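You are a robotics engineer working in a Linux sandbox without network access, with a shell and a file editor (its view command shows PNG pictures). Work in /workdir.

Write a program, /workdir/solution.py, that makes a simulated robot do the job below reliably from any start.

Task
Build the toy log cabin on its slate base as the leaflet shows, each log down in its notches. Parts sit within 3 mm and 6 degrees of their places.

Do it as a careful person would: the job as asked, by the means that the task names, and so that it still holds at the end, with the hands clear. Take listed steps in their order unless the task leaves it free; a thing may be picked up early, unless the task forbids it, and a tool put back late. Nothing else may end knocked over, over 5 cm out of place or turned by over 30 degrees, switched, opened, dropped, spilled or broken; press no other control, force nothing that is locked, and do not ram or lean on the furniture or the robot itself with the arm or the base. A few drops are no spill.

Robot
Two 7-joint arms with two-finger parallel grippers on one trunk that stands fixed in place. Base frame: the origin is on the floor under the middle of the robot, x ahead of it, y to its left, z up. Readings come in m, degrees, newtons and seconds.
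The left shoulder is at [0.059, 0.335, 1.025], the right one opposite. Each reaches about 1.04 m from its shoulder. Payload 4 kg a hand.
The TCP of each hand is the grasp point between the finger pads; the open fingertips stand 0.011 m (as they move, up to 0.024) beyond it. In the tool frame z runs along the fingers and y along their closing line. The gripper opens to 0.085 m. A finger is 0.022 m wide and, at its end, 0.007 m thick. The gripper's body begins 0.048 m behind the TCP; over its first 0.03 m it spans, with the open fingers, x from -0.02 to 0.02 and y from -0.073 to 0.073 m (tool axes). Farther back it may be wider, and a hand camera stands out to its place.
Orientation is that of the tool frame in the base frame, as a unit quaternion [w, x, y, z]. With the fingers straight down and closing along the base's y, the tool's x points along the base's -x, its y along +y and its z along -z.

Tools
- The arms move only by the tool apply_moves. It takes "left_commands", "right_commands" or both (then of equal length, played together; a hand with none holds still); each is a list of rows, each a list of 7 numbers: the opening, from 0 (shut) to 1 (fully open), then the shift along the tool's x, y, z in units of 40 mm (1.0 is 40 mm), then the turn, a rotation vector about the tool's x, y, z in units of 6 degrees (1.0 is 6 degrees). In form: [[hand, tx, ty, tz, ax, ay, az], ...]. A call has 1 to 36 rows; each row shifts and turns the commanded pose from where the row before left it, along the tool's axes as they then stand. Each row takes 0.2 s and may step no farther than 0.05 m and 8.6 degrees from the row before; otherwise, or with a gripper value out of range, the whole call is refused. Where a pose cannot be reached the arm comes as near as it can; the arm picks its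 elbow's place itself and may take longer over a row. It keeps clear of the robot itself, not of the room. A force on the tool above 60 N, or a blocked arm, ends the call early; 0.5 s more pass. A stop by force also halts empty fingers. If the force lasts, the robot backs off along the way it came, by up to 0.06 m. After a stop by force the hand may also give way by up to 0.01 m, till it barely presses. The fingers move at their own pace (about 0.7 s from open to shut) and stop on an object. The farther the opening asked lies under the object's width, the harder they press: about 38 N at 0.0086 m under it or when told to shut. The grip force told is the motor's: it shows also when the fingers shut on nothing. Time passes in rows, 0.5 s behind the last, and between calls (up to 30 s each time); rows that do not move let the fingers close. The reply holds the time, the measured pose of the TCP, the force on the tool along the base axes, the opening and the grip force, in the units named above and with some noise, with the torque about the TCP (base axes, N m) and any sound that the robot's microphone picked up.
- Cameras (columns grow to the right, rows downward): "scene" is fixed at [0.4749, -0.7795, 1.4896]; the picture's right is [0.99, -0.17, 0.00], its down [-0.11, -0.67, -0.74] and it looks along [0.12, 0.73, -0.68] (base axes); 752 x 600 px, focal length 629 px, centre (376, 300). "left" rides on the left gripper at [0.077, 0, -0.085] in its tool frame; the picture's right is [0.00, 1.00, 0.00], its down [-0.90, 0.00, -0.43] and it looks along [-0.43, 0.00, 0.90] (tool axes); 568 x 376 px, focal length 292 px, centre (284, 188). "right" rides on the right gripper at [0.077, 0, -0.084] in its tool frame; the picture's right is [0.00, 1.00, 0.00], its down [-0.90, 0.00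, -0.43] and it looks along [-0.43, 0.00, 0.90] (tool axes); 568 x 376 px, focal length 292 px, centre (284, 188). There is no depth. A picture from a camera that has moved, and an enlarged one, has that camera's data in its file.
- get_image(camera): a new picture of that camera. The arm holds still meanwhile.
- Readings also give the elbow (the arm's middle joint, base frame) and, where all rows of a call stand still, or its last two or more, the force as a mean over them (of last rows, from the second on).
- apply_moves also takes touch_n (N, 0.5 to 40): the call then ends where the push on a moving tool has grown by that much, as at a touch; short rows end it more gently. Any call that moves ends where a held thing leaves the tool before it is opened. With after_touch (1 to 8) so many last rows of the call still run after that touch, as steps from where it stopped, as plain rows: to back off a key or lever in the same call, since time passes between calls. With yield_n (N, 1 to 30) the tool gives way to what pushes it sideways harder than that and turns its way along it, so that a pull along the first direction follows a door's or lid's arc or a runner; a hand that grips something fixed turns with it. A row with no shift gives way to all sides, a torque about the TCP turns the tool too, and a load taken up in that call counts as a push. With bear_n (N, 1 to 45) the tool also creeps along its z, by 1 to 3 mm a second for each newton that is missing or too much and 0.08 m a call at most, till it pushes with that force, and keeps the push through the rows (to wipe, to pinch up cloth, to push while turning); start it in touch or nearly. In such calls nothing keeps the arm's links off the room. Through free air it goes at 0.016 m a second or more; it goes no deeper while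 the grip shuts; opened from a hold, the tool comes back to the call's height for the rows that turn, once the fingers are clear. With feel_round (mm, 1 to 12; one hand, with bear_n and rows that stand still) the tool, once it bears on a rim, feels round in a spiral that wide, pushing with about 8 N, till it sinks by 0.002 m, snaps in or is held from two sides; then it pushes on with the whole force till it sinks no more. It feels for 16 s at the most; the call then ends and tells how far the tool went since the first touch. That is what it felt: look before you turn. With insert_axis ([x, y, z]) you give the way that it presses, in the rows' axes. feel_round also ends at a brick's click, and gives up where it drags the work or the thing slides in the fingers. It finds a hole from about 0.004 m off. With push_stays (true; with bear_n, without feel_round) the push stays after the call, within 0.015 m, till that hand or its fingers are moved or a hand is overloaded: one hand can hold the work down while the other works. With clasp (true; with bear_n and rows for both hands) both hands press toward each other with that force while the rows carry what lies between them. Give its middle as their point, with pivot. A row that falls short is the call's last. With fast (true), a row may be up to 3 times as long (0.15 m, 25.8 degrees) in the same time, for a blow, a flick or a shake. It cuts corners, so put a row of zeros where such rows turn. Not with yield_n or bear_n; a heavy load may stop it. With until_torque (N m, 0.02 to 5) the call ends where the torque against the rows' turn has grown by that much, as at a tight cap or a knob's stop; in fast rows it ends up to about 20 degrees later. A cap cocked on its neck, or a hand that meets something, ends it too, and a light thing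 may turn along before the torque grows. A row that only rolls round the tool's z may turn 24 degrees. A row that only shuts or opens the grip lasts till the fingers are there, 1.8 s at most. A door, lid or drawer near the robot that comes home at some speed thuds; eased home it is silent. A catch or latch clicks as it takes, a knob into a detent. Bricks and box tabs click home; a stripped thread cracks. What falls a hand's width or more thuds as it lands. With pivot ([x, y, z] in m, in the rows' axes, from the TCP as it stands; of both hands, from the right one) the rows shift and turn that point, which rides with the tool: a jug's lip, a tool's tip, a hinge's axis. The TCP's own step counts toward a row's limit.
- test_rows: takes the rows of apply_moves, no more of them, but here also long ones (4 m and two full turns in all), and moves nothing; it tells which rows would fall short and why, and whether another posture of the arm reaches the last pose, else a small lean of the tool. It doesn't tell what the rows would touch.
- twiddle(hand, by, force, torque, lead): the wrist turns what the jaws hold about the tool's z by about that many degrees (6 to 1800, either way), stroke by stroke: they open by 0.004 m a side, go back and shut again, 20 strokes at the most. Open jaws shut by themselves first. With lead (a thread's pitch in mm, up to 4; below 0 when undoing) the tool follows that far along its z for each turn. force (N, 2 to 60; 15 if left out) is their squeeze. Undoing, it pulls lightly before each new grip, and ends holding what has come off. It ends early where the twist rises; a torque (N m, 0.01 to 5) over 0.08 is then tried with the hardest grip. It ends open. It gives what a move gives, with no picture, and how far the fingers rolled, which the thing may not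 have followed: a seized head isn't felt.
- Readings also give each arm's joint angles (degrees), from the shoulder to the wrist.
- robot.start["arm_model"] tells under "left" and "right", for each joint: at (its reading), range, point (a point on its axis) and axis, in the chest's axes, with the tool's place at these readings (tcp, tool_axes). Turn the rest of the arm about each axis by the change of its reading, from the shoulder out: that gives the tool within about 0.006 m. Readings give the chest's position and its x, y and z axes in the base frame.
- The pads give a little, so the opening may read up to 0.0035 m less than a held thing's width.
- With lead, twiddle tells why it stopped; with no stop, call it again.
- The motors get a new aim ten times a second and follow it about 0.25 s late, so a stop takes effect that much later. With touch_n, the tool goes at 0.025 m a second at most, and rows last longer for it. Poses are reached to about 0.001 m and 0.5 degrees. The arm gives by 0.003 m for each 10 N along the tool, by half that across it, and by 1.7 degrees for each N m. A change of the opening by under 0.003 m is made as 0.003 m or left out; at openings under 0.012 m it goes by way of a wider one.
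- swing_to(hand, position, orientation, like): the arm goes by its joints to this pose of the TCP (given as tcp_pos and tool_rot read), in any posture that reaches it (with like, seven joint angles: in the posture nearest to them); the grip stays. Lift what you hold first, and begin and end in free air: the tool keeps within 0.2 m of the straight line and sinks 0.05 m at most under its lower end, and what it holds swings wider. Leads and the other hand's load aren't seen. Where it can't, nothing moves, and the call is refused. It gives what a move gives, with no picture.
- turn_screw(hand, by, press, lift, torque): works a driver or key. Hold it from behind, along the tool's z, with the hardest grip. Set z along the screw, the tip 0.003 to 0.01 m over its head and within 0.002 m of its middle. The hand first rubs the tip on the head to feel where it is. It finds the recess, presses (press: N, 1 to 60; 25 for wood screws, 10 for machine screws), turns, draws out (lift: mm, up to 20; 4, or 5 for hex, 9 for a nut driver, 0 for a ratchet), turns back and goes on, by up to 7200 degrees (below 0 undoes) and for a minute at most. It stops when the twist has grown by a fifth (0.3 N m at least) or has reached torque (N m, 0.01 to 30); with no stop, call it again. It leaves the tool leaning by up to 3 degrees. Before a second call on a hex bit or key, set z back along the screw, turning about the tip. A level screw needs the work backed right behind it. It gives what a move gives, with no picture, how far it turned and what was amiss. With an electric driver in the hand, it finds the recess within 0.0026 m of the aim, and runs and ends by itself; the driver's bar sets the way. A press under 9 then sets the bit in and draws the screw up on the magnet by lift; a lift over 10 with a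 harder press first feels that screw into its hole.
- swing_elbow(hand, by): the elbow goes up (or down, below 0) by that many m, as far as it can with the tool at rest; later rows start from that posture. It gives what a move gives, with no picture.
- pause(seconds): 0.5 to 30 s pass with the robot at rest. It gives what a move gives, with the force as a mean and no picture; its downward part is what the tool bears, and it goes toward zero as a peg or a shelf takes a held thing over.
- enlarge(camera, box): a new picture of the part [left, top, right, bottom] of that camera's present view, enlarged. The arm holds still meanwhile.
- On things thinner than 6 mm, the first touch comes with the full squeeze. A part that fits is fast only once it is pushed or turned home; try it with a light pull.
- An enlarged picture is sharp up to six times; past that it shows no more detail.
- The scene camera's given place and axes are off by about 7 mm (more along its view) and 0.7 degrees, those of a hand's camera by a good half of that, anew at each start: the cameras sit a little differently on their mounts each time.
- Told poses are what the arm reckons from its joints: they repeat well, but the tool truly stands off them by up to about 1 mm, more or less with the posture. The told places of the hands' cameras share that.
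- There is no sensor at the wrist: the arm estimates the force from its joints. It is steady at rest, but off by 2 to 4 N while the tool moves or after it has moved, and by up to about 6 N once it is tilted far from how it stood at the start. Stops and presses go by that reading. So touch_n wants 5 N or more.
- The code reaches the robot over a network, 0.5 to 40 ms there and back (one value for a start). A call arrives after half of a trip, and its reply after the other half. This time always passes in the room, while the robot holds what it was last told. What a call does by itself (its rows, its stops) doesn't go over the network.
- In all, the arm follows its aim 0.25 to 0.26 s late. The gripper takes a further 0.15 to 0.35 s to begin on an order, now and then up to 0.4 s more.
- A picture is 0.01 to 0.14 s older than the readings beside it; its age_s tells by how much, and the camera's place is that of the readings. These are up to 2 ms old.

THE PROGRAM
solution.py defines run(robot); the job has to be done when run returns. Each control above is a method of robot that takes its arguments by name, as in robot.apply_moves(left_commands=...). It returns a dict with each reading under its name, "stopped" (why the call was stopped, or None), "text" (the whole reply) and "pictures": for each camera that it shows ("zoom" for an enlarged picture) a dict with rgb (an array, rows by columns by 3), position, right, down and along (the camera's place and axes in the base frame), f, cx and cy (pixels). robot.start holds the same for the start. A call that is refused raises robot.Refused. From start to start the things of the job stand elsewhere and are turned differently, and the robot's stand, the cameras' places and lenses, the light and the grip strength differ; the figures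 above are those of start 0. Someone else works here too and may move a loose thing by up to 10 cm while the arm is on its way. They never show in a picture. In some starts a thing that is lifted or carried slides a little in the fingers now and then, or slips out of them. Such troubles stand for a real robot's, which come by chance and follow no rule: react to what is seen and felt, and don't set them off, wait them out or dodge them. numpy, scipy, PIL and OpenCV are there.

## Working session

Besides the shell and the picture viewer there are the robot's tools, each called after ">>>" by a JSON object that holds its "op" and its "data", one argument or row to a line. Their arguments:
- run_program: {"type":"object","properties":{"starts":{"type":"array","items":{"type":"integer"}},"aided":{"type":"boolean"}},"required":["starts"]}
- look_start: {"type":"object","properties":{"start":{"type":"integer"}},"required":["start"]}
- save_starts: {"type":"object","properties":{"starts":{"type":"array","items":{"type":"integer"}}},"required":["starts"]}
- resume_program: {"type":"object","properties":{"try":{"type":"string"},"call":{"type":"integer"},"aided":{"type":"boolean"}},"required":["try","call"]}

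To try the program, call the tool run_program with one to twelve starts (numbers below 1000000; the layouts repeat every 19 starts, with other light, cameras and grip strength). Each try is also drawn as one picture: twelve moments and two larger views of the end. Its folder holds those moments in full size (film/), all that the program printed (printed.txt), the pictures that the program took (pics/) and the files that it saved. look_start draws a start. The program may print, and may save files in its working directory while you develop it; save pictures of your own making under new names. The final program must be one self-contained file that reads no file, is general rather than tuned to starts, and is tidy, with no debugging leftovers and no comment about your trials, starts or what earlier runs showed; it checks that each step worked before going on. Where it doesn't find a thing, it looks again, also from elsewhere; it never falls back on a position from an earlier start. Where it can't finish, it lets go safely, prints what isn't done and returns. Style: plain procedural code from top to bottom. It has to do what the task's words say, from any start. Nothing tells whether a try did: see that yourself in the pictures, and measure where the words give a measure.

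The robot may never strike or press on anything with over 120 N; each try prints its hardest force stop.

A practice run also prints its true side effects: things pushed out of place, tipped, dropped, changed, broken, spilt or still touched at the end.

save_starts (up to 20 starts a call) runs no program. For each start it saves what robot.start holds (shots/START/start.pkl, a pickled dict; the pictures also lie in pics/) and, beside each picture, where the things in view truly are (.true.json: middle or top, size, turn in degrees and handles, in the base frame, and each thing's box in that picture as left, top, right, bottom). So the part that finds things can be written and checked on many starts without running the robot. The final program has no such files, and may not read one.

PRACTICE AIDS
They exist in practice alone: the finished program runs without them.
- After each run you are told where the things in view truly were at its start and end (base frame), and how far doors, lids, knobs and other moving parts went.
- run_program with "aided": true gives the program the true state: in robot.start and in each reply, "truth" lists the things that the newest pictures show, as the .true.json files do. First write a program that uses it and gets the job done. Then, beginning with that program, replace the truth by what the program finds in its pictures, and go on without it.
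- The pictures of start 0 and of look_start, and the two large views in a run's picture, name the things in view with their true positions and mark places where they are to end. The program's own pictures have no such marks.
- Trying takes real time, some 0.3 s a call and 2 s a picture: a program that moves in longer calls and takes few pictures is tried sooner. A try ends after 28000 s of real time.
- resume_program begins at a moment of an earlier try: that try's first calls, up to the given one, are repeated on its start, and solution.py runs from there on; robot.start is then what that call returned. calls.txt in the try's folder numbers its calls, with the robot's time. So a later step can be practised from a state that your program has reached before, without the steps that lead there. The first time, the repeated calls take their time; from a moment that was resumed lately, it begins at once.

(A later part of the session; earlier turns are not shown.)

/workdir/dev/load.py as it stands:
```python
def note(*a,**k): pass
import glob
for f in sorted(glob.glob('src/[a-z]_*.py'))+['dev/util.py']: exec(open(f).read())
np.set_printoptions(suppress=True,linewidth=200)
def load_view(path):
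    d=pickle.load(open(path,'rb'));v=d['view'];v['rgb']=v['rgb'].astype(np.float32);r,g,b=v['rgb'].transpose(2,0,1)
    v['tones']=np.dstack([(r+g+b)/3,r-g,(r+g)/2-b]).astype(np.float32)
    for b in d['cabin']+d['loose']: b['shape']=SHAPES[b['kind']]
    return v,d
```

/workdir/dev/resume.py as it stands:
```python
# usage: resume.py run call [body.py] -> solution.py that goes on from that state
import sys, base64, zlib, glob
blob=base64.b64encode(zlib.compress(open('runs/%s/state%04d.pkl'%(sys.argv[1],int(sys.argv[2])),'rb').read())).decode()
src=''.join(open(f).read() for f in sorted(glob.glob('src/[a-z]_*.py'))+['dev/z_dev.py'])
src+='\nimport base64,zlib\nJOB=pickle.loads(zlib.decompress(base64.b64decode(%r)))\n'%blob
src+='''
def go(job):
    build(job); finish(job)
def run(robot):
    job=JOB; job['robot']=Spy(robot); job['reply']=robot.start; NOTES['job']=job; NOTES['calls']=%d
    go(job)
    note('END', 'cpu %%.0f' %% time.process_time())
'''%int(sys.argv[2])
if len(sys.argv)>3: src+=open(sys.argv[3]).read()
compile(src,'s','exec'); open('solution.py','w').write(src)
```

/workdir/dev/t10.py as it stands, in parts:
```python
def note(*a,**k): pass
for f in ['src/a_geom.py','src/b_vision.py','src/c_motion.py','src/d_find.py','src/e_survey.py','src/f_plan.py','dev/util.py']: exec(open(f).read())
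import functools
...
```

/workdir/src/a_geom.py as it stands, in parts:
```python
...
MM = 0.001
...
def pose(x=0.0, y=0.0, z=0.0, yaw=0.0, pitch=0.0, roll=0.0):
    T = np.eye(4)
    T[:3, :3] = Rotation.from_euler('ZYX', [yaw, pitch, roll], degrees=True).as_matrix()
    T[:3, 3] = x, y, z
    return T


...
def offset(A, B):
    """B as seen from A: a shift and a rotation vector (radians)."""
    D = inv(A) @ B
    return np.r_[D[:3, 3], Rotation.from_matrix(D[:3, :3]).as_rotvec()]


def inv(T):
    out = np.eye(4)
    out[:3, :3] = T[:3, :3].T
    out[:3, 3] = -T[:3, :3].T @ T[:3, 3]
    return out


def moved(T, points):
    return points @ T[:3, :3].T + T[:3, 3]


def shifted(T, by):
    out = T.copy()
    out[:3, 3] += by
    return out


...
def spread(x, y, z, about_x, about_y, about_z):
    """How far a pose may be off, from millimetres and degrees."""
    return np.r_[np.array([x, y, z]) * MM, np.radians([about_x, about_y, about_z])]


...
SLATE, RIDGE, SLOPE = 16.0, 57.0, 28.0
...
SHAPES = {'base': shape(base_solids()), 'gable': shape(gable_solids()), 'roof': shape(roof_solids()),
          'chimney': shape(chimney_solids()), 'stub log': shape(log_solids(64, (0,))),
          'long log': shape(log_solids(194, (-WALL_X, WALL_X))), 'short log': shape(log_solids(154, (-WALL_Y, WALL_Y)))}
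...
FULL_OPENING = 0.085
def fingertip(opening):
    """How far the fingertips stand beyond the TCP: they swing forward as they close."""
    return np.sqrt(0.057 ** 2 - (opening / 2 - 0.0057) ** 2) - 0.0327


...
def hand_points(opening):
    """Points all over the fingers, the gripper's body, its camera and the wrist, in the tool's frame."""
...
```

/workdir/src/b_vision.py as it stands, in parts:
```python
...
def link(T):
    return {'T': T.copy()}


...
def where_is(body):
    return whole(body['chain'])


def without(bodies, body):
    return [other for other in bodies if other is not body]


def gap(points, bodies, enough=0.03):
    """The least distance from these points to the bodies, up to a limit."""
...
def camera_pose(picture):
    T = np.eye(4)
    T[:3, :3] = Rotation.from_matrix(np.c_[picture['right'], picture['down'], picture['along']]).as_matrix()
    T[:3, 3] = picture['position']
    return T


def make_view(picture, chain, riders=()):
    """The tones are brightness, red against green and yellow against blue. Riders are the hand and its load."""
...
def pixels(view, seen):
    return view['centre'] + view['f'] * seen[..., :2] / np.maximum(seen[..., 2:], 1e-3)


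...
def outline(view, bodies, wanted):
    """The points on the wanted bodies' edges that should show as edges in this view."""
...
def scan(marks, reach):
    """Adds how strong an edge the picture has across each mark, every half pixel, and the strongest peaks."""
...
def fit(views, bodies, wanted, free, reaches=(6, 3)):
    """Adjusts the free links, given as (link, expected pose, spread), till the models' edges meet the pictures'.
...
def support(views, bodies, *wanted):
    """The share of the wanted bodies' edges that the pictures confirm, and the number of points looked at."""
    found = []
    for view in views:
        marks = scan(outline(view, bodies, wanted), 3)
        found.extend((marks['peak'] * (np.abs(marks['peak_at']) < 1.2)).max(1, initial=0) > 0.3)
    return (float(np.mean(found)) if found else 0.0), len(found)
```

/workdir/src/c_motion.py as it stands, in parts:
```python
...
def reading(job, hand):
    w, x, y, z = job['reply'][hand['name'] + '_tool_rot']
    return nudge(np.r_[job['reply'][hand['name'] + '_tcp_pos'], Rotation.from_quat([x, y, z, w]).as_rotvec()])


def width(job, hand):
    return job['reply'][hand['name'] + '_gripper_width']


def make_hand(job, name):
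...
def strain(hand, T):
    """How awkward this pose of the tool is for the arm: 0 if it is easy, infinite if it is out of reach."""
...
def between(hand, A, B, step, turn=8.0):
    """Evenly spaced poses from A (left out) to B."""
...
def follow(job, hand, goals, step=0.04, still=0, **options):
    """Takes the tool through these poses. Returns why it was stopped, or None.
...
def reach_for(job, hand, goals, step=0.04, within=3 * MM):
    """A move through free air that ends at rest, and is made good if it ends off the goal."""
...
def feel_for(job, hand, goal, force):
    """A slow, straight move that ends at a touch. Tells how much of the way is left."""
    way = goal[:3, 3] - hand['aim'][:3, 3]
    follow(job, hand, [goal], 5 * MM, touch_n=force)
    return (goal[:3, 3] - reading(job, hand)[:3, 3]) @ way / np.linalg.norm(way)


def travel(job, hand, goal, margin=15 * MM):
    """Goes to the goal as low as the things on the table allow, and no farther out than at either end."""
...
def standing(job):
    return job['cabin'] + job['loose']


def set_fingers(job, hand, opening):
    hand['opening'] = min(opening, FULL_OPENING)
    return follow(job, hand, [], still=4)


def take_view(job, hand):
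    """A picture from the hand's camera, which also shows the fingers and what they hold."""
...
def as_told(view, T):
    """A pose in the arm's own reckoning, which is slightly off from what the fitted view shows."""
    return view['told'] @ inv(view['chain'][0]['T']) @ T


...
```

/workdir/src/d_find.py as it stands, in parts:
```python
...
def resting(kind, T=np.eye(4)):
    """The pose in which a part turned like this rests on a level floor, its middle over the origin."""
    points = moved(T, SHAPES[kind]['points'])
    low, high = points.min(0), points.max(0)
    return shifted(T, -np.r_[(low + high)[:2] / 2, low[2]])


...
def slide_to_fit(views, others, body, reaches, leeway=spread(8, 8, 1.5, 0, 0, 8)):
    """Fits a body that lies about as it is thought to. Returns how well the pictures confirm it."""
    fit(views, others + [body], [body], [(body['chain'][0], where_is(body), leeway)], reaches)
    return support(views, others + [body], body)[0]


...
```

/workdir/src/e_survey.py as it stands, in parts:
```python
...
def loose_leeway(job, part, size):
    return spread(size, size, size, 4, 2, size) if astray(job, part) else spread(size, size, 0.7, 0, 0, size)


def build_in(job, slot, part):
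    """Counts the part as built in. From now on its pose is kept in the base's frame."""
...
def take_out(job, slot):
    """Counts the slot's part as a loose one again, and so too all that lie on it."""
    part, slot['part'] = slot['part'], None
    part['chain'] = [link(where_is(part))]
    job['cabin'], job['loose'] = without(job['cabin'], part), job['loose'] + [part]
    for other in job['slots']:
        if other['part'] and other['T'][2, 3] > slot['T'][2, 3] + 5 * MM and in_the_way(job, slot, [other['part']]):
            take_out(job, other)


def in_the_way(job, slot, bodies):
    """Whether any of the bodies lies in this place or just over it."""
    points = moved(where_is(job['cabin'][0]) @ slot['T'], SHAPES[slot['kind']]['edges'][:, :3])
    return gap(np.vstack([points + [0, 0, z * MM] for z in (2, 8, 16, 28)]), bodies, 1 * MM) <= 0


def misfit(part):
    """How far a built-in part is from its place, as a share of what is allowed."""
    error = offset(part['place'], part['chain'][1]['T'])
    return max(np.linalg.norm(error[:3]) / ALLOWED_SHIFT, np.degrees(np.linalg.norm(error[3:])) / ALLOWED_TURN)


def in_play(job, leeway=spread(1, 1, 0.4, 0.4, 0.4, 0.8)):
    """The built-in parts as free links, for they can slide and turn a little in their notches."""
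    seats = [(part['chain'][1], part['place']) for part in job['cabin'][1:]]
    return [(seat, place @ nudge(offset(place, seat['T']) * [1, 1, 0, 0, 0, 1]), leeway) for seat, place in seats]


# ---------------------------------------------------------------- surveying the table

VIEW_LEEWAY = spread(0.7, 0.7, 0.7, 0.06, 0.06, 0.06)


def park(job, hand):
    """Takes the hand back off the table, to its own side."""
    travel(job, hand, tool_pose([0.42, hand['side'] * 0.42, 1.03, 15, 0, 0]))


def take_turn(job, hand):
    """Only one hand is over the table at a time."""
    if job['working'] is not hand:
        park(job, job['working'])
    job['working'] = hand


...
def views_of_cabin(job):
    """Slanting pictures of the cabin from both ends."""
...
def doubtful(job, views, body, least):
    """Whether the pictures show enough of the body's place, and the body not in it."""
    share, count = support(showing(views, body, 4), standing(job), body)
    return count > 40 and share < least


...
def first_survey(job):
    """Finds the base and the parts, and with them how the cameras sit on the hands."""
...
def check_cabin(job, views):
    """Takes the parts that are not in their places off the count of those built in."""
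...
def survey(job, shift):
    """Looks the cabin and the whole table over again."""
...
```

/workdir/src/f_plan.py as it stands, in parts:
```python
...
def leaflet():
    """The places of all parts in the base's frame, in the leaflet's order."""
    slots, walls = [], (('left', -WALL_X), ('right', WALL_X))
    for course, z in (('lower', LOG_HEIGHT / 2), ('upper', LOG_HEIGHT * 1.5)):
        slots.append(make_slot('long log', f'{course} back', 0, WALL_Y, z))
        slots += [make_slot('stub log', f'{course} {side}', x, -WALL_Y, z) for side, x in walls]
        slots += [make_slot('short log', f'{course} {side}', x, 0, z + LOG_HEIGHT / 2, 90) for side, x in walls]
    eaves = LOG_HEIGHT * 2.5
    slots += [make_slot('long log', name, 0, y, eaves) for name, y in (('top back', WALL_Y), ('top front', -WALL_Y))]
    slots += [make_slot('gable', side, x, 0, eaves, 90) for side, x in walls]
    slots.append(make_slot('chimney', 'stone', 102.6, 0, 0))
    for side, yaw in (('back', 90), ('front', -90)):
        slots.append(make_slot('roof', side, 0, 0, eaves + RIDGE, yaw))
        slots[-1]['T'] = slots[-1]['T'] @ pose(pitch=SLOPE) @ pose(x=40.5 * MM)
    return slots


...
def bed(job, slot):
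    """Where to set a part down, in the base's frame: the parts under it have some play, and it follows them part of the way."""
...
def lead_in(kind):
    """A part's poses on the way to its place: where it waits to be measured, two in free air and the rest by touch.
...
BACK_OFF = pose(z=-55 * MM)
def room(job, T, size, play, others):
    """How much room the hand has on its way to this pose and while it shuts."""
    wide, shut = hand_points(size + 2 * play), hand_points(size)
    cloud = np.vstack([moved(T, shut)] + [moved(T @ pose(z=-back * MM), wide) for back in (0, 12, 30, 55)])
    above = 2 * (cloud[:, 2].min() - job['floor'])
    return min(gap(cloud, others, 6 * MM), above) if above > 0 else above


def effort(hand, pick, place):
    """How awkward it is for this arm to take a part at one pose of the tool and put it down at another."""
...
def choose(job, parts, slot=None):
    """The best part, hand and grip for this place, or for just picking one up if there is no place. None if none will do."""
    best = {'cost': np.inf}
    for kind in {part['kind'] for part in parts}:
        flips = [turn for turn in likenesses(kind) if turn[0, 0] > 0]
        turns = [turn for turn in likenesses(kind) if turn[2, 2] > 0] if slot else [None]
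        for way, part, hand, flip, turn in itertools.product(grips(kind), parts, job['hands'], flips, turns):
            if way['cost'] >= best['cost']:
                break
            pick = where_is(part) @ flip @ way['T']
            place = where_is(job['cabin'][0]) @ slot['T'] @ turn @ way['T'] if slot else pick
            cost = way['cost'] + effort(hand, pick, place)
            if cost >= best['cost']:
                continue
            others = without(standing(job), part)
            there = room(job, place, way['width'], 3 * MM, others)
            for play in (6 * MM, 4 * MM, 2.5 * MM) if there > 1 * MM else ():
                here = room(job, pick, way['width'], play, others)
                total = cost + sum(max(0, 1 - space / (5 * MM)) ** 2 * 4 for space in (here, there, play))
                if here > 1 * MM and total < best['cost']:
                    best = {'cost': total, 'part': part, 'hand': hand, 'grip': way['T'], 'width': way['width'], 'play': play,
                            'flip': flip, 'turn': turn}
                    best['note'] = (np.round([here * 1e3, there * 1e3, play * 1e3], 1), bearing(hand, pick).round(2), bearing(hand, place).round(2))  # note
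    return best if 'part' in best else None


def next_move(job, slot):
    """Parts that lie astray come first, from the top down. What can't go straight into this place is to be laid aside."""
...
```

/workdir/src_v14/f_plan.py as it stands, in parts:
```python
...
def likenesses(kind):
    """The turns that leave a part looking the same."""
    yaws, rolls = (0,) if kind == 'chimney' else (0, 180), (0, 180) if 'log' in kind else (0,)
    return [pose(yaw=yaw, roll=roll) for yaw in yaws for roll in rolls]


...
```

```bash
cd /workdir && python3 - <<'P'
s=open('src/e_survey.py').read()
s=s.replace("""    for other in job['slots']:
        if other['part'] and other['T'][2, 3] > slot['T'][2, 3] + 5 * MM and in_the_way(job, slot, [other['part']]):
""","""    for other in job['slots'][slot['step']:]:
        if other['part'] and in_the_way(job, slot, [other['part']]):
""")
s=s.replace("""

# ---------------------------------------------------------------- surveying the table
""","""

def register(job, view, earlier=None):
    \"\"\"Finds where the hand truly is, and how the built-in parts lie. Near an earlier view the arm is off in the same way.\"\"\"
    tool = view['chain'][0]
    if earlier:
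        tool['T'] = view['told'] @ inv(earlier['told']) @ earlier['chain'][0]['T']
    anchor = (tool, tool['T'], spread(1.5, 1.5, 1.5, 0.15, 0.15, 0.15) * (0.4 if earlier else 1))
    fit([view], standing(job), standing(job), [anchor], (9, 5))
    fit([view], standing(job), standing(job), [anchor] + in_play(job), (6, 3, 2))


# ---------------------------------------------------------------- surveying the table
""")
open('src/e_survey.py','w').write(s)
s=open('src/f_plan.py').read()
s=s.replace("""        slots[-1]['T'] = slots[-1]['T'] @ pose(pitch=SLOPE) @ pose(x=40.5 * MM)
    return slots
""","""        slots[-1]['T'] = slots[-1]['T'] @ pose(pitch=SLOPE) @ pose(x=40.5 * MM)
    return [dict(slot, step=step) for step, slot in enumerate(slots)]
""")
s=s.replace("'flip': flip, 'turn': turn}","'flip': flip, 'turn': turn, 'slot': slot}")
open('src/f_plan.py','w').write(s)
P
cat > src/g_build.py <<'P'


# ---------------------------------------------------------------- picking up and setting down

def holding(job, hand):
    return abs(width(job, hand) - hand['size']) < 4.5 * MM


def back_off(job, hand):
    """Draws the hand straight back, slowly till the fingers are clear."""
    start = hand['aim']
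    reach_for(job, hand, between(hand, start, start @ pose(z=-16 * MM), 4 * MM) + [start @ BACK_OFF], 13 * MM)


def pick(job, plan):
    """Looks at the part from close by, takes it and tells whether it is in the hand."""
    hand, part = plan['hand'], plan['part']
    take_turn(job, hand)
    hand['opening'], hand['size'] = min(plan['width'] + 2 * plan['play'], FULL_OPENING), plan['width']
    expected, others = where_is(part), without(standing(job), part)
    if not travel(job, hand, expected @ plan['flip'] @ plan['grip'] @ BACK_OFF):
        return False
    view = take_view(job, hand)
    register(job, view)
    share = slide_to_fit([view], others, part, (8, 4, 2), loose_leeway(job, part, 4))
    note('pre', '%.2f' % share, 'tool', fmt(offset(view['told'], view['chain'][0]['T'])), 'part', fmt(offset(expected, where_is(part))), view=view, job=job)
    if share < 0.72:
        job['loose'] = without(job['loose'], part)
        return False
    goal = as_told(view, where_is(part) @ plan['flip'] @ plan['grip'])
    reach_for(job, hand, [goal @ pose(z=-40 * MM)], within=1.2 * MM)
    if feel_for(job, hand, goal, 7) < 2 * MM:
        hand['grip'] = link(inv(reading(job, hand)) @ goal @ inv(plan['grip']))
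        hand['grip']['T'][1, 3] = inv(plan['grip'])[1, 3]
        set_fingers(job, hand, 0.0)
        note('grip', width(job, hand), job['reply'][hand['name'] + '_contact_force'], fmt(offset(goal, reading(job, hand))))
        if holding(job, hand):
            hand['load'], job['loose'] = part, without(job['loose'], part)
            return True
        set_fingers(job, hand, max(plan['width'], width(job, hand)) + 2 * plan['play'])
    note('blocked', fmt(offset(goal, reading(job, hand))))
    back_off(job, hand)
    return False


def measure_load(job, hand, earlier=None):
    """Measures the held part and the cabin in one picture. Returns the view if both are made out."""
    if not holding(job, hand):
        return None
    view = take_view(job, hand)
    load = view['riders'][1]
    register(job, view, earlier)
    before, slide, results = hand['grip']['T'], link(np.eye(4)), []
    pads = pose(z=fingertip(hand['size']) - 8 * MM)
    grip = link(inv(pads) @ before)
    load['chain'] = [view['chain'][0], link(pads), slide, grip]
    roll = 3 if 'log' in hand['load']['kind'] and hand['size'] < 0.03 else 0
    for x, z, pitch in sorted(itertools.product((0, -7, 7), (0, 7), (0, -9, 9, -18, 18)), key=np.linalg.norm):
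        slide['T'], grip['T'] = pose(x=x * MM, z=z * MM, pitch=pitch), inv(pads) @ before
        free = [(slide, slide['T'], spread(3, 0.7, 3, 0.5, 3, 0.7)), (grip, grip['T'], spread(0, 0, 0, roll, 0, 0))]
        fit([view], standing(job), [load], free, (9, 5, 2))
        results.append((support([view], standing(job), load)[0], pads @ slide['T'] @ grip['T']))
        if results[-1][0] > 0.75:
            break
    share, hand['grip']['T'] = max(results, key=lambda result: result[0])
    load['chain'] = [view['chain'][0], hand['grip']]
    cabin_share = support([view], standing(job), *job['cabin'])[0]
    note('load', len(results), '%.2f %.2f' % (share, cabin_share), 'tool', fmt(offset(view['told'], view['chain'][0]['T'])), 'grip', fmt(offset(before, hand['grip']['T'])), view=view, job=job)
    return view if share > 0.6 and cabin_share > 0.55 else None


def unload(job, hand):
    """Takes the push off a part that has been set down."""
    give = (reading(job, hand) - hand['aim'])[:3, 3]
    follow(job, hand, [shifted(hand['aim'], give * [0.7, 0.7, 1] + [0, 0, 0.3 * MM])], still=1)


def let_go(job, hand):
    set_fingers(job, hand, hand['size'] + 7 * MM)
    hand['load'] = None
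    back_off(job, hand)


def resting_spots(job, hand):
    """Poses of the tool that put the held part on the table: upright if the hand can do that, else turned part of the way."""
    kind, grip = hand['load']['kind'], hand['grip']['T']
    now = hand['aim'] @ grip
    upright = max(likenesses(kind), key=lambda turn: (now @ turn)[2, 2] + turn[0, 0] / 10)
    pitch, roll = Rotation.from_matrix((now @ upright)[:3, :3]).as_euler('ZYX', degrees=True)[1:]
    tilts = [pose(roll=roll * share) for share in np.arange(0, 1.01, 0.1)] if 'log' in kind else [np.eye(4), pose(pitch=pitch, roll=roll)]
    for tilt in tilts:
        rest = resting(kind, tilt) @ upright @ inv(grip)
        if moved(rest, hand_points(hand['size'] + 7 * MM))[:, 2].min() > 0:
            places = itertools.product(np.arange(0.6, 0.8, 0.03), hand['side'] * np.arange(0.0, 0.5, 0.03), range(0, 360, 30))
            spots = [pose(x, y, job['floor'], yaw) @ rest for x, y, yaw in places]
            costs = np.array([effort(hand, spot, hand['aim']) + 2 * strain(hand, spot) for spot in spots])
            yield from [spots[k] for k in np.argsort(costs)[:(costs < 30).sum()]]


def lay_aside(job, hand):
    """Sets the held part down on a free spot of the table, or failing that right under the hand."""
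    part, grip = hand['load'], hand['grip']['T']
    cloud = np.vstack([moved(grip, part['shape']['edges'][::3, :3]), hand_points(hand['size'] + 20 * MM)])
    for spot in resting_spots(job, hand):
        if gap(moved(spot, cloud), standing(job), 25 * MM) >= 25 * MM:
            travel(job, hand, shifted(spot, [0, 0, 25 * MM]))
            break
    if holding(job, hand):
        height = moved(hand['aim'] @ grip, part['shape']['points'])[:, 2].min() - job['floor']
        feel_for(job, hand, shifted(hand['aim'], [0, 0, -height - 8 * MM]), 5)
        unload(job, hand)
        part['chain'] = [link(reading(job, hand) @ grip)]
        job['loose'].append(part)
        note('ASIDE', part['kind'], fmt(offset(np.eye(4), where_is(part))))
        let_go(job, hand)


def lies_off(job, hand, goal, turn):
    """Where the held part is now, seen from where it is to be."""
    return (inv(goal) @ reading(job, hand) @ hand['grip']['T'] @ turn)[:3, 3]


def slide_to(job, hand, goal, turn, x=0.0, y=0.0, down=0.0):
    """Shifts the held part sideways to this spot in the goal's frame, and presses it further. Tells how high it stands."""
    at = lies_off(job, hand, goal, turn)
    follow(job, hand, [shifted(hand['aim'], goal[:3, :3] @ [x - at[0], y - at[1], -down])], 0.7 * MM, still=1)
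    return lies_off(job, hand, goal, turn)[2]


def work_in(job, hand, goal, turn):
    """Lowers the part by touch. If it lands on a rim, it is slid to and fro under a light push till it drops in."""
    kind = hand['load']['kind']
    path = [goal @ step @ turn @ inv(hand['grip']['T']) for step in lead_in(kind)]
    if not reach_for(job, hand, path[1:3], 10 * MM, 0.6 * MM):
        return False
    note('ready', np.round(lies_off(job, hand, goal, turn) * 1e3, 1), job['reply'][hand['name'] + '_joint angles'])
    trim = (hand['aim'] - path[2])[:3, 3]
    for step in path[3:]:
        feel_for(job, hand, shifted(step, trim), 5 if step is path[3] or step is path[-1] else 10)
        note('touch', np.round(lies_off(job, hand, goal, turn) * 1e3, 1), job['reply'][hand['name'] + '_contact_force'])
    x, y, high = lies_off(job, hand, goal, turn)
    if kind == 'roof':
        return holding(job, hand) and high < 2.2 * MM
    if 1.2 * MM < high < 9 * MM and (kind != 'chimney' or high < 3.5 * MM):
        high = slide_to(job, hand, goal, turn, x, y, 3 * MM)
    sweep, rim = np.array([0.0, -1.0, -2.0, -0.8, 0.4, 1.3, 2.2]) * MM, high
    for x, y in [] if kind == 'chimney' else [(0, y) for y in sweep] + [(x, 0) for x in sweep]:
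        if not max(3.5 * MM, rim - 1 * MM) < high < 9 * MM or not holding(job, hand):
            break
        high = slide_to(job, hand, goal, turn, x, y)
        note('slide', np.round(lies_off(job, hand, goal, turn) * 1e3, 1), job['reply'][hand['name'] + '_contact_force'])
    for _ in range(4):
        if high < 1.2 * MM or high > max(3.5 * MM, rim - 1 * MM) or not holding(job, hand):
            break
        high = slide_to(job, hand, goal, turn, *lies_off(job, hand, goal, turn)[:2], 3 * MM)
        note('press', np.round(lies_off(job, hand, goal, turn) * 1e3, 1), job['reply'][hand['name'] + '_contact_force'])
    return holding(job, hand) and high < 1.8 * MM


def set_down(job, hand, slot, turn):
    """Lowers the held part into its place. Returns the view that it went by if it went all the way down, else None."""
    base, view = where_is(job['cabin'][0]), None
    waiting = base @ slot['T'] @ lead_in(slot['kind'])[0] @ turn
    if slot['kind'] == 'roof':
        # The panel hides the cabin from the camera, so that is first looked at from farther back.
        outlook = waiting @ inv(hand['grip']['T'])
        outlook = shifted(outlook, -80 * MM * outlook[:3, 0] * [1, 1, 0] + [0, 0, 45 * MM])
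        view = measure_load(job, hand) if travel(job, hand, outlook) else None
        if view is None:
            return None
    if not travel(job, hand, waiting @ inv(hand['grip']['T'])):
        return None
    for yaw in (0, 0.5, -0.5):
        view = measure_load(job, hand, view)
        if view is None:
            return None
        hover = waiting @ inv(hand['grip']['T'])
        if room(job, base @ slot['T'] @ turn @ inv(hand['grip']['T']), hand['size'], 3 * MM, standing(job)) < -2 * MM:
            note('NO ROOM')
            return None
        if work_in(job, hand, as_told(view, base @ bed(job, slot) @ pose(yaw=yaw)), turn):
            return view
        note('AGAIN')
        reach_for(job, hand, [shifted(hand['aim'], [0, 0, 16 * MM]), hover], 10 * MM)
    return None


def centre(job, hand, slot, turn, earlier):
    """Looks at the part in its seat while it is still held, and shifts it to the middle of its play. Returns the view."""
    part = hand['load']
    unload(job, hand)
    part['chain'] = [link(earlier['chain'][0]['T'] @ inv(earlier['told']) @ reading(job, hand) @ hand['grip']['T'])]
    build_in(job, slot, part)
    note('held', fmt(offset(part['place'], part['chain'][1]['T'])), job['reply'][hand['name'] + '_contact_force'])
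    hand['load'] = None
    view = take_view(job, hand)
    register(job, view, earlier)
    note('seated', '%.2f' % support([view], standing(job), part)[0], fmt(offset(part['place'], part['chain'][1]['T'])), 'tool', fmt(offset(view['told'], view['chain'][0]['T'])), view=view, job=job)
    if support([view], standing(job), part)[0] > 0.6:
        hand['grip']['T'] = inv(view['chain'][0]['T']) @ where_is(part)
        place = where_is(job['cabin'][0]) @ slot['T']
        for _ in range(5):
            push = np.linalg.norm((hand['aim'] - reading(job, hand))[:2, 3])
            if np.linalg.norm(lies_off(job, hand, as_told(view, place), turn)[:2]) < 0.6 * MM or push > 2.5 * MM:
                break
            slide_to(job, hand, as_told(view, place), turn)
            note('centre', np.round(lies_off(job, hand, as_told(view, place), turn) * 1e3, 1), job['reply'][hand['name'] + '_contact_force'])
        now = view['chain'][0]['T'] @ inv(view['told']) @ reading(job, hand) @ hand['grip']['T']
        part['chain'][1]['T'] = inv(where_is(job['cabin'][0])) @ now
    return view


def confirm(job, hand, slot, earlier, limit):
    """Looks at the part that was just let go. It stays built in if it lies well in its place and the others do too."""
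    part, view = slot['part'], take_view(job, hand)
    register(job, view, earlier)
    share = support([view], standing(job), part)[0]
    note('seat', slot['name'], fmt(offset(slot['T'], part['chain'][1]['T'] @ inv(part['place']) @ slot['T'])), 'worst %.2f' % max(map(misfit, job['cabin'][1:])))
    note('confirm', '%.2f' % share, view=view, job=job)
    if share < 0.65 or misfit(part) > limit:
        note('AMISS', slot['name'])
        take_out(job, slot)
        return False
    return not any(doubtful(job, [view], other, 0.4) for other in job['cabin'])


def carry_out(job, plan, limit):
    """Takes a part to its place, or aside. Tells whether it is built in and all went as planned."""
    hand, slot = plan['hand'], plan['slot']
    if not pick(job, plan):
        return False
    view = slot and set_down(job, hand, slot, plan['turn'])
    if view:
        view = centre(job, hand, slot, plan['turn'], view)
        let_go(job, hand)
        return confirm(job, hand, slot, view, limit)
    if holding(job, hand):
        lay_aside(job, hand)
    note('LOST' if hand['load'] else 'aside', width(job, hand))
    hand['load'] = None
    return False


# ---------------------------------------------------------------- the whole job

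def build(job):
    """Fills the places in order. Whenever a step fails, everything is looked over again."""
    setbacks = 0
    for _ in range(45):
        slot = next((slot for slot in job['slots'] if not slot['part']), None)
        if slot is None:
            check_cabin(job, views_of_cabin(job))
            if all(slot['part'] for slot in job['slots']):
                return
            continue
        note('STATE', slot['name'], job=job)
        plan = next_move(job, slot)
        note('PLAN', slot['name'], *([plan['hand']['name'], '%.1f' % plan['cost'], *plan['note'], '' if plan['slot'] else 'ASIDE'] if plan else []), job=job)
        if plan and carry_out(job, plan, 0.6 if setbacks < 2 else 0.9):
            setbacks = 0
            continue
        setbacks += 1
        if setbacks > 8:
            return
        survey(job, 0.03 * (setbacks % 3 - 1))


def finish(job):
    hand = job['working']
    if hand['load'] and holding(job, hand):
        lay_aside(job, hand)
    park(job, hand)


def run(robot):
    job = {'robot': robot, 'reply': robot.start, 'slots': leaflet(), 'cabin': [], 'loose': [], 'floor': 0.0, 'free out to': 9.0}
    job['hands'] = [make_hand(job, name) for name in ('left', 'right')]
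    job['working'] = job['hands'][1]
    try:
        if first_survey(job):
            build(job)
    except robot.Refused as refusal:
        print('The robot refused a move:', refusal)
    finish(job)
    left = [slot['name'] for slot in job['slots'] if not slot['part']]
    print('Not built in: ' + ', '.join(left) if left else 'The cabin is built, and all parts were seen in their places.')
P
cat > dev/z_dev.py <<'P'


import pickle, time
from PIL import Image
np.set_printoptions(suppress=True, linewidth=200)
NOTES = {'n': 0, 'file': None, 'job': None, 'truth': None, 'calls': 0}
def fmt(v): return '[' + ' '.join('%.1f' % x for x in np.r_[v[:3] * 1000, np.degrees(v[3:])]) + ']'
def pack(view): return {k: (np.round(v).astype(np.uint8) if k == 'rgb' else v) for k, v in view.items() if k not in ('tones', 'colours')}
def sketch(view, bodies, k=1.5):
    im = cv2.resize((255 * (view['rgb'] / 255) ** 0.7).astype(np.uint8), None, fx=k, fy=k, interpolation=cv2.INTER_CUBIC)
    m = scan(outline(view, bodies, bodies + view['riders']), 3)
    for a, o in zip(m['at'], (m['peak'] * (np.abs(m['peak_at']) < 1.2)).max(1, initial=0) > 0.3):
        cv2.circle(im, tuple(int(v) for v in ((a + 0.5) * k - 0.5) * 16), 14, (0, 255, 0) if o else (255, 0, 255), -1, cv2.LINE_AA, 4)
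    return im
def note(tag, *values, view=None, views=None, job=None, quiet=False, extra_body=None):
    NOTES['job'] = job or NOTES['job']
    if NOTES['file'] is None: NOTES['file'] = open('notes.txt', 'w')
    t = NOTES['job']['reply']['t'] if NOTES['job'] else 0
    extra = ''
    strip = lambda b: {k: v for k, v in b.items() if k != 'shape'}
    if tag == 'STATE':
        extra = 'call %d' % NOTES['calls']; quiet = True
        pickle.dump({k: v for k, v in job.items() if k not in ('robot', 'reply')}, open('state%04d.pkl' % NOTES['calls'], 'wb'))
    if view is not None or views is not None:
        NOTES['n'] += 1; extra = '#%d' % NOTES['n']
        bodies = standing(job) + ([extra_body] if extra_body else [])
        im = sketch(view, bodies) if views is None else np.vstack([np.hstack([sketch(v, bodies, 1.3) for v in row]) for row in (views[-4:-2], views[-2:])])
        Image.fromarray(im).save('v%03d.jpg' % NOTES['n'], quality=88)
        pickle.dump(dict(view=view and pack(view), views=views and [pack(v) for v in views], floor=job['floor'], cabin=[strip(b) for b in job['cabin']], loose=[strip(b) for b in job['loose']], truth=NOTES['truth']), open('v%03d.pkl' % NOTES['n'], 'wb'))
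    print('%4.0f' % t, ('~' if quiet else '') + tag, *values, extra, file=NOTES['file'], flush=True)
_run = run
class Spy:
    def __init__(self, robot): self._r = robot
    def __getattr__(self, k):
        v = getattr(self._r, k)
        if k in ('start', 'Refused'): return v
        def call(*a, **kw):
            NOTES['calls'] += 1
            r = v(*a, **kw)
            if r.get('truth') and r.get('pictures'): NOTES['truth'] = r['truth']
            if 'sound' in r['text'] or 'hear' in r['text']: note('SOUND', [l for l in r['text'].split('\n') if 'sound' in l or 'hear' in l])
            return r
        return call
def last_look(robot):
    job = NOTES['job']
    if not job or not job['cabin'] or not NOTES['truth']: return
    base = where_is(job['cabin'][0]); pic = robot.get_image(camera='scene')['pictures']['scene']
    truth = list(NOTES['truth'])
    sl = [t for t in truth if t['name'] == 'slate base']
    view = make_view(pic, [link(camera_pose(pic))])
    for slot in job['slots'][-2:]:
        u, v = pixels(view, moved(inv(camera_pose(pic)), (base @ slot['T'])[:3, 3]))
        robot.enlarge(camera='scene', box=[int(u - 5), int(v - 14), int(u + 5), int(v - 4)])
        truth += NOTES['truth']
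    if sl: base = shifted(base, sl[0]['centre'] - moved(base, np.array([0.015, 0, -0.002])))
    out = []
    for slot in job['slots']:
        goal = base @ slot['T']; pts = SHAPES[slot['kind']]['points']; mid = moved(goal, (pts.min(0) + pts.max(0)) / 2)
        c = [t for t in truth if t['name'].startswith(slot['kind']) and np.linalg.norm(t['centre'] - mid) < 0.012]
        p = slot['part']
        note('final', slot['name'], 'seen', p and fmt(offset(slot['T'], p['chain'][1]['T'] @ inv(p['place']) @ slot['T'])), 'true', c and ((np.array(c[0]['centre']) - mid) @ goal[:3, :3] * 1e3).round(1), c and (c[0]['yaw'], c[0]['tilt']), quiet=True)
def run(robot):
    spy = Spy(robot)
    _run(spy)
    last_look(spy)
    note('END', 'cpu %.0f' % time.process_time())
P
sed -i "s/    build(job); finish(job)/    build(job); finish(job); last_look(job['robot'])/" dev/resume.py
./build.sh && cat > dev/t23.py <<'P'
exec(open('dev/load.py').read())
import time
for run in ('014_start12','014_start4'):
  for f in sorted(glob.glob('runs/%s/state*.pkl'%run)):
    job=pickle.load(open(f,'rb'))
    for k,s in enumerate(job['slots']): s['step']=k
    slot=[s for s in job['slots'] if not s['part']][0]
    t=time.time(); p=next_move(job,slot)
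    print(slot['name'], p and (p['hand']['name'],round(p['cost'],1),p['slot'] is not None,p['note'][0]), '%.1f s'%(time.time()-t))
P
python3 dev/t23.py
```

```text
1545 solution.py
lower back long log ('left', np.float64(5.4), True, array([4.9, 2.8, 6. ])) 1.1 s
lower left stub log ('left', np.float64(0.6), True, array([6. , 4.9, 6. ])) 0.2 s
lower right stub log ('left', np.float64(1.1), True, array([6. , 3.8, 6. ])) 0.2 s
lower left short log ('left', np.float64(2.2), True, array([4.6, 6. , 6. ])) 1.0 s
lower right short log ('right', np.float64(1.6), True, array([6., 6., 6.])) 0.2 s
upper back long log ('left', np.float64(5.5), True, array([2.2, 6. , 4. ])) 0.9 s
upper left stub log ('left', np.float64(0.7), True, array([6. , 4.6, 6. ])) 0.0 s
upper right stub log ('right', np.float64(0.8), True, array([6. , 4.5, 6. ])) 0.0 s
upper left short log ('left', np.float64(1.6), True, array([5.1, 6. , 6. ])) 0.1 s
upper right short log ('right', np.float64(1.6), True, array([6., 6., 6.])) 0.1 s
top back long log ('left', np.float64(6.2), True, array([2.3, 6. , 4. ])) 0.6 s
top front long log ('left', np.float64(2.6), True, array([4., 6., 6.])) 0.2 s
left gable ('left', np.float64(5.2), True, array([6., 6., 6.])) 0.1 s
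right gable ('right', np.float64(0.9), True, array([6., 6., 6.])) 0.0 s
stone chimney ('right', np.float64(2.1), True, array([6., 6., 6.])) 0.1 s
back roof ('right', np.float64(22.1), True, array([6., 6., 6.])) 0.9 s
lower back long log ('left', np.float64(2.5), True, array([6., 5., 6.])) 0.7 s
lower left stub log ('left', np.float64(0.6), True, array([6. , 4.9, 6. ])) 0.1 s
lower right stub log ('right', np.float64(0.9), True, array([6. , 3.8, 6. ])) 0.2 s
lower left short log ('left', np.float64(1.4), True, array([5.4, 6. , 6. ])) 0.2 s
lower right short log ('right', np.float64(1.7), True, array([4.4, 6. , 6. ])) 0.3 s
upper back long log ('left', np.float64(2.2), True, array([5., 6., 6.])) 0.3 s
upper left stub log ('left', np.float64(0.8), True, array([6. , 4.9, 6. ])) 0.1 s
upper right stub log ('right', np.float64(0.6), True, array([6. , 4.6, 6. ])) 0.0 s
upper left short log ('left', np.float64(1.6), True, array([6., 6., 6.])) 0.2 s
upper right short log ('right', np.float64(1.8), True, array([6., 6., 6.])) 0.1 s
top back long log ('left', np.float64(2.4), True, array([5.9, 6. , 6. ])) 0.2 s
top front long log ('left', np.float64(2.0), True, array([6., 6., 6.])) 0.1 s
left gable ('right', np.float64(3.4), True, array([6., 6., 6.])) 0.0 s
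right gable ('right', np.float64(0.8), True, array([6., 6., 6.])) 0.0 s
stone chimney ('right', np.float64(2.0), True, array([6., 6., 6.])) 0.0 s
back roof ('right', np.float64(12.2), True, array([6., 6., 6.])) 0.1 s
front roof ('right', np.float64(1.9), True, array([6., 6., 6.])) 0.0 s
```

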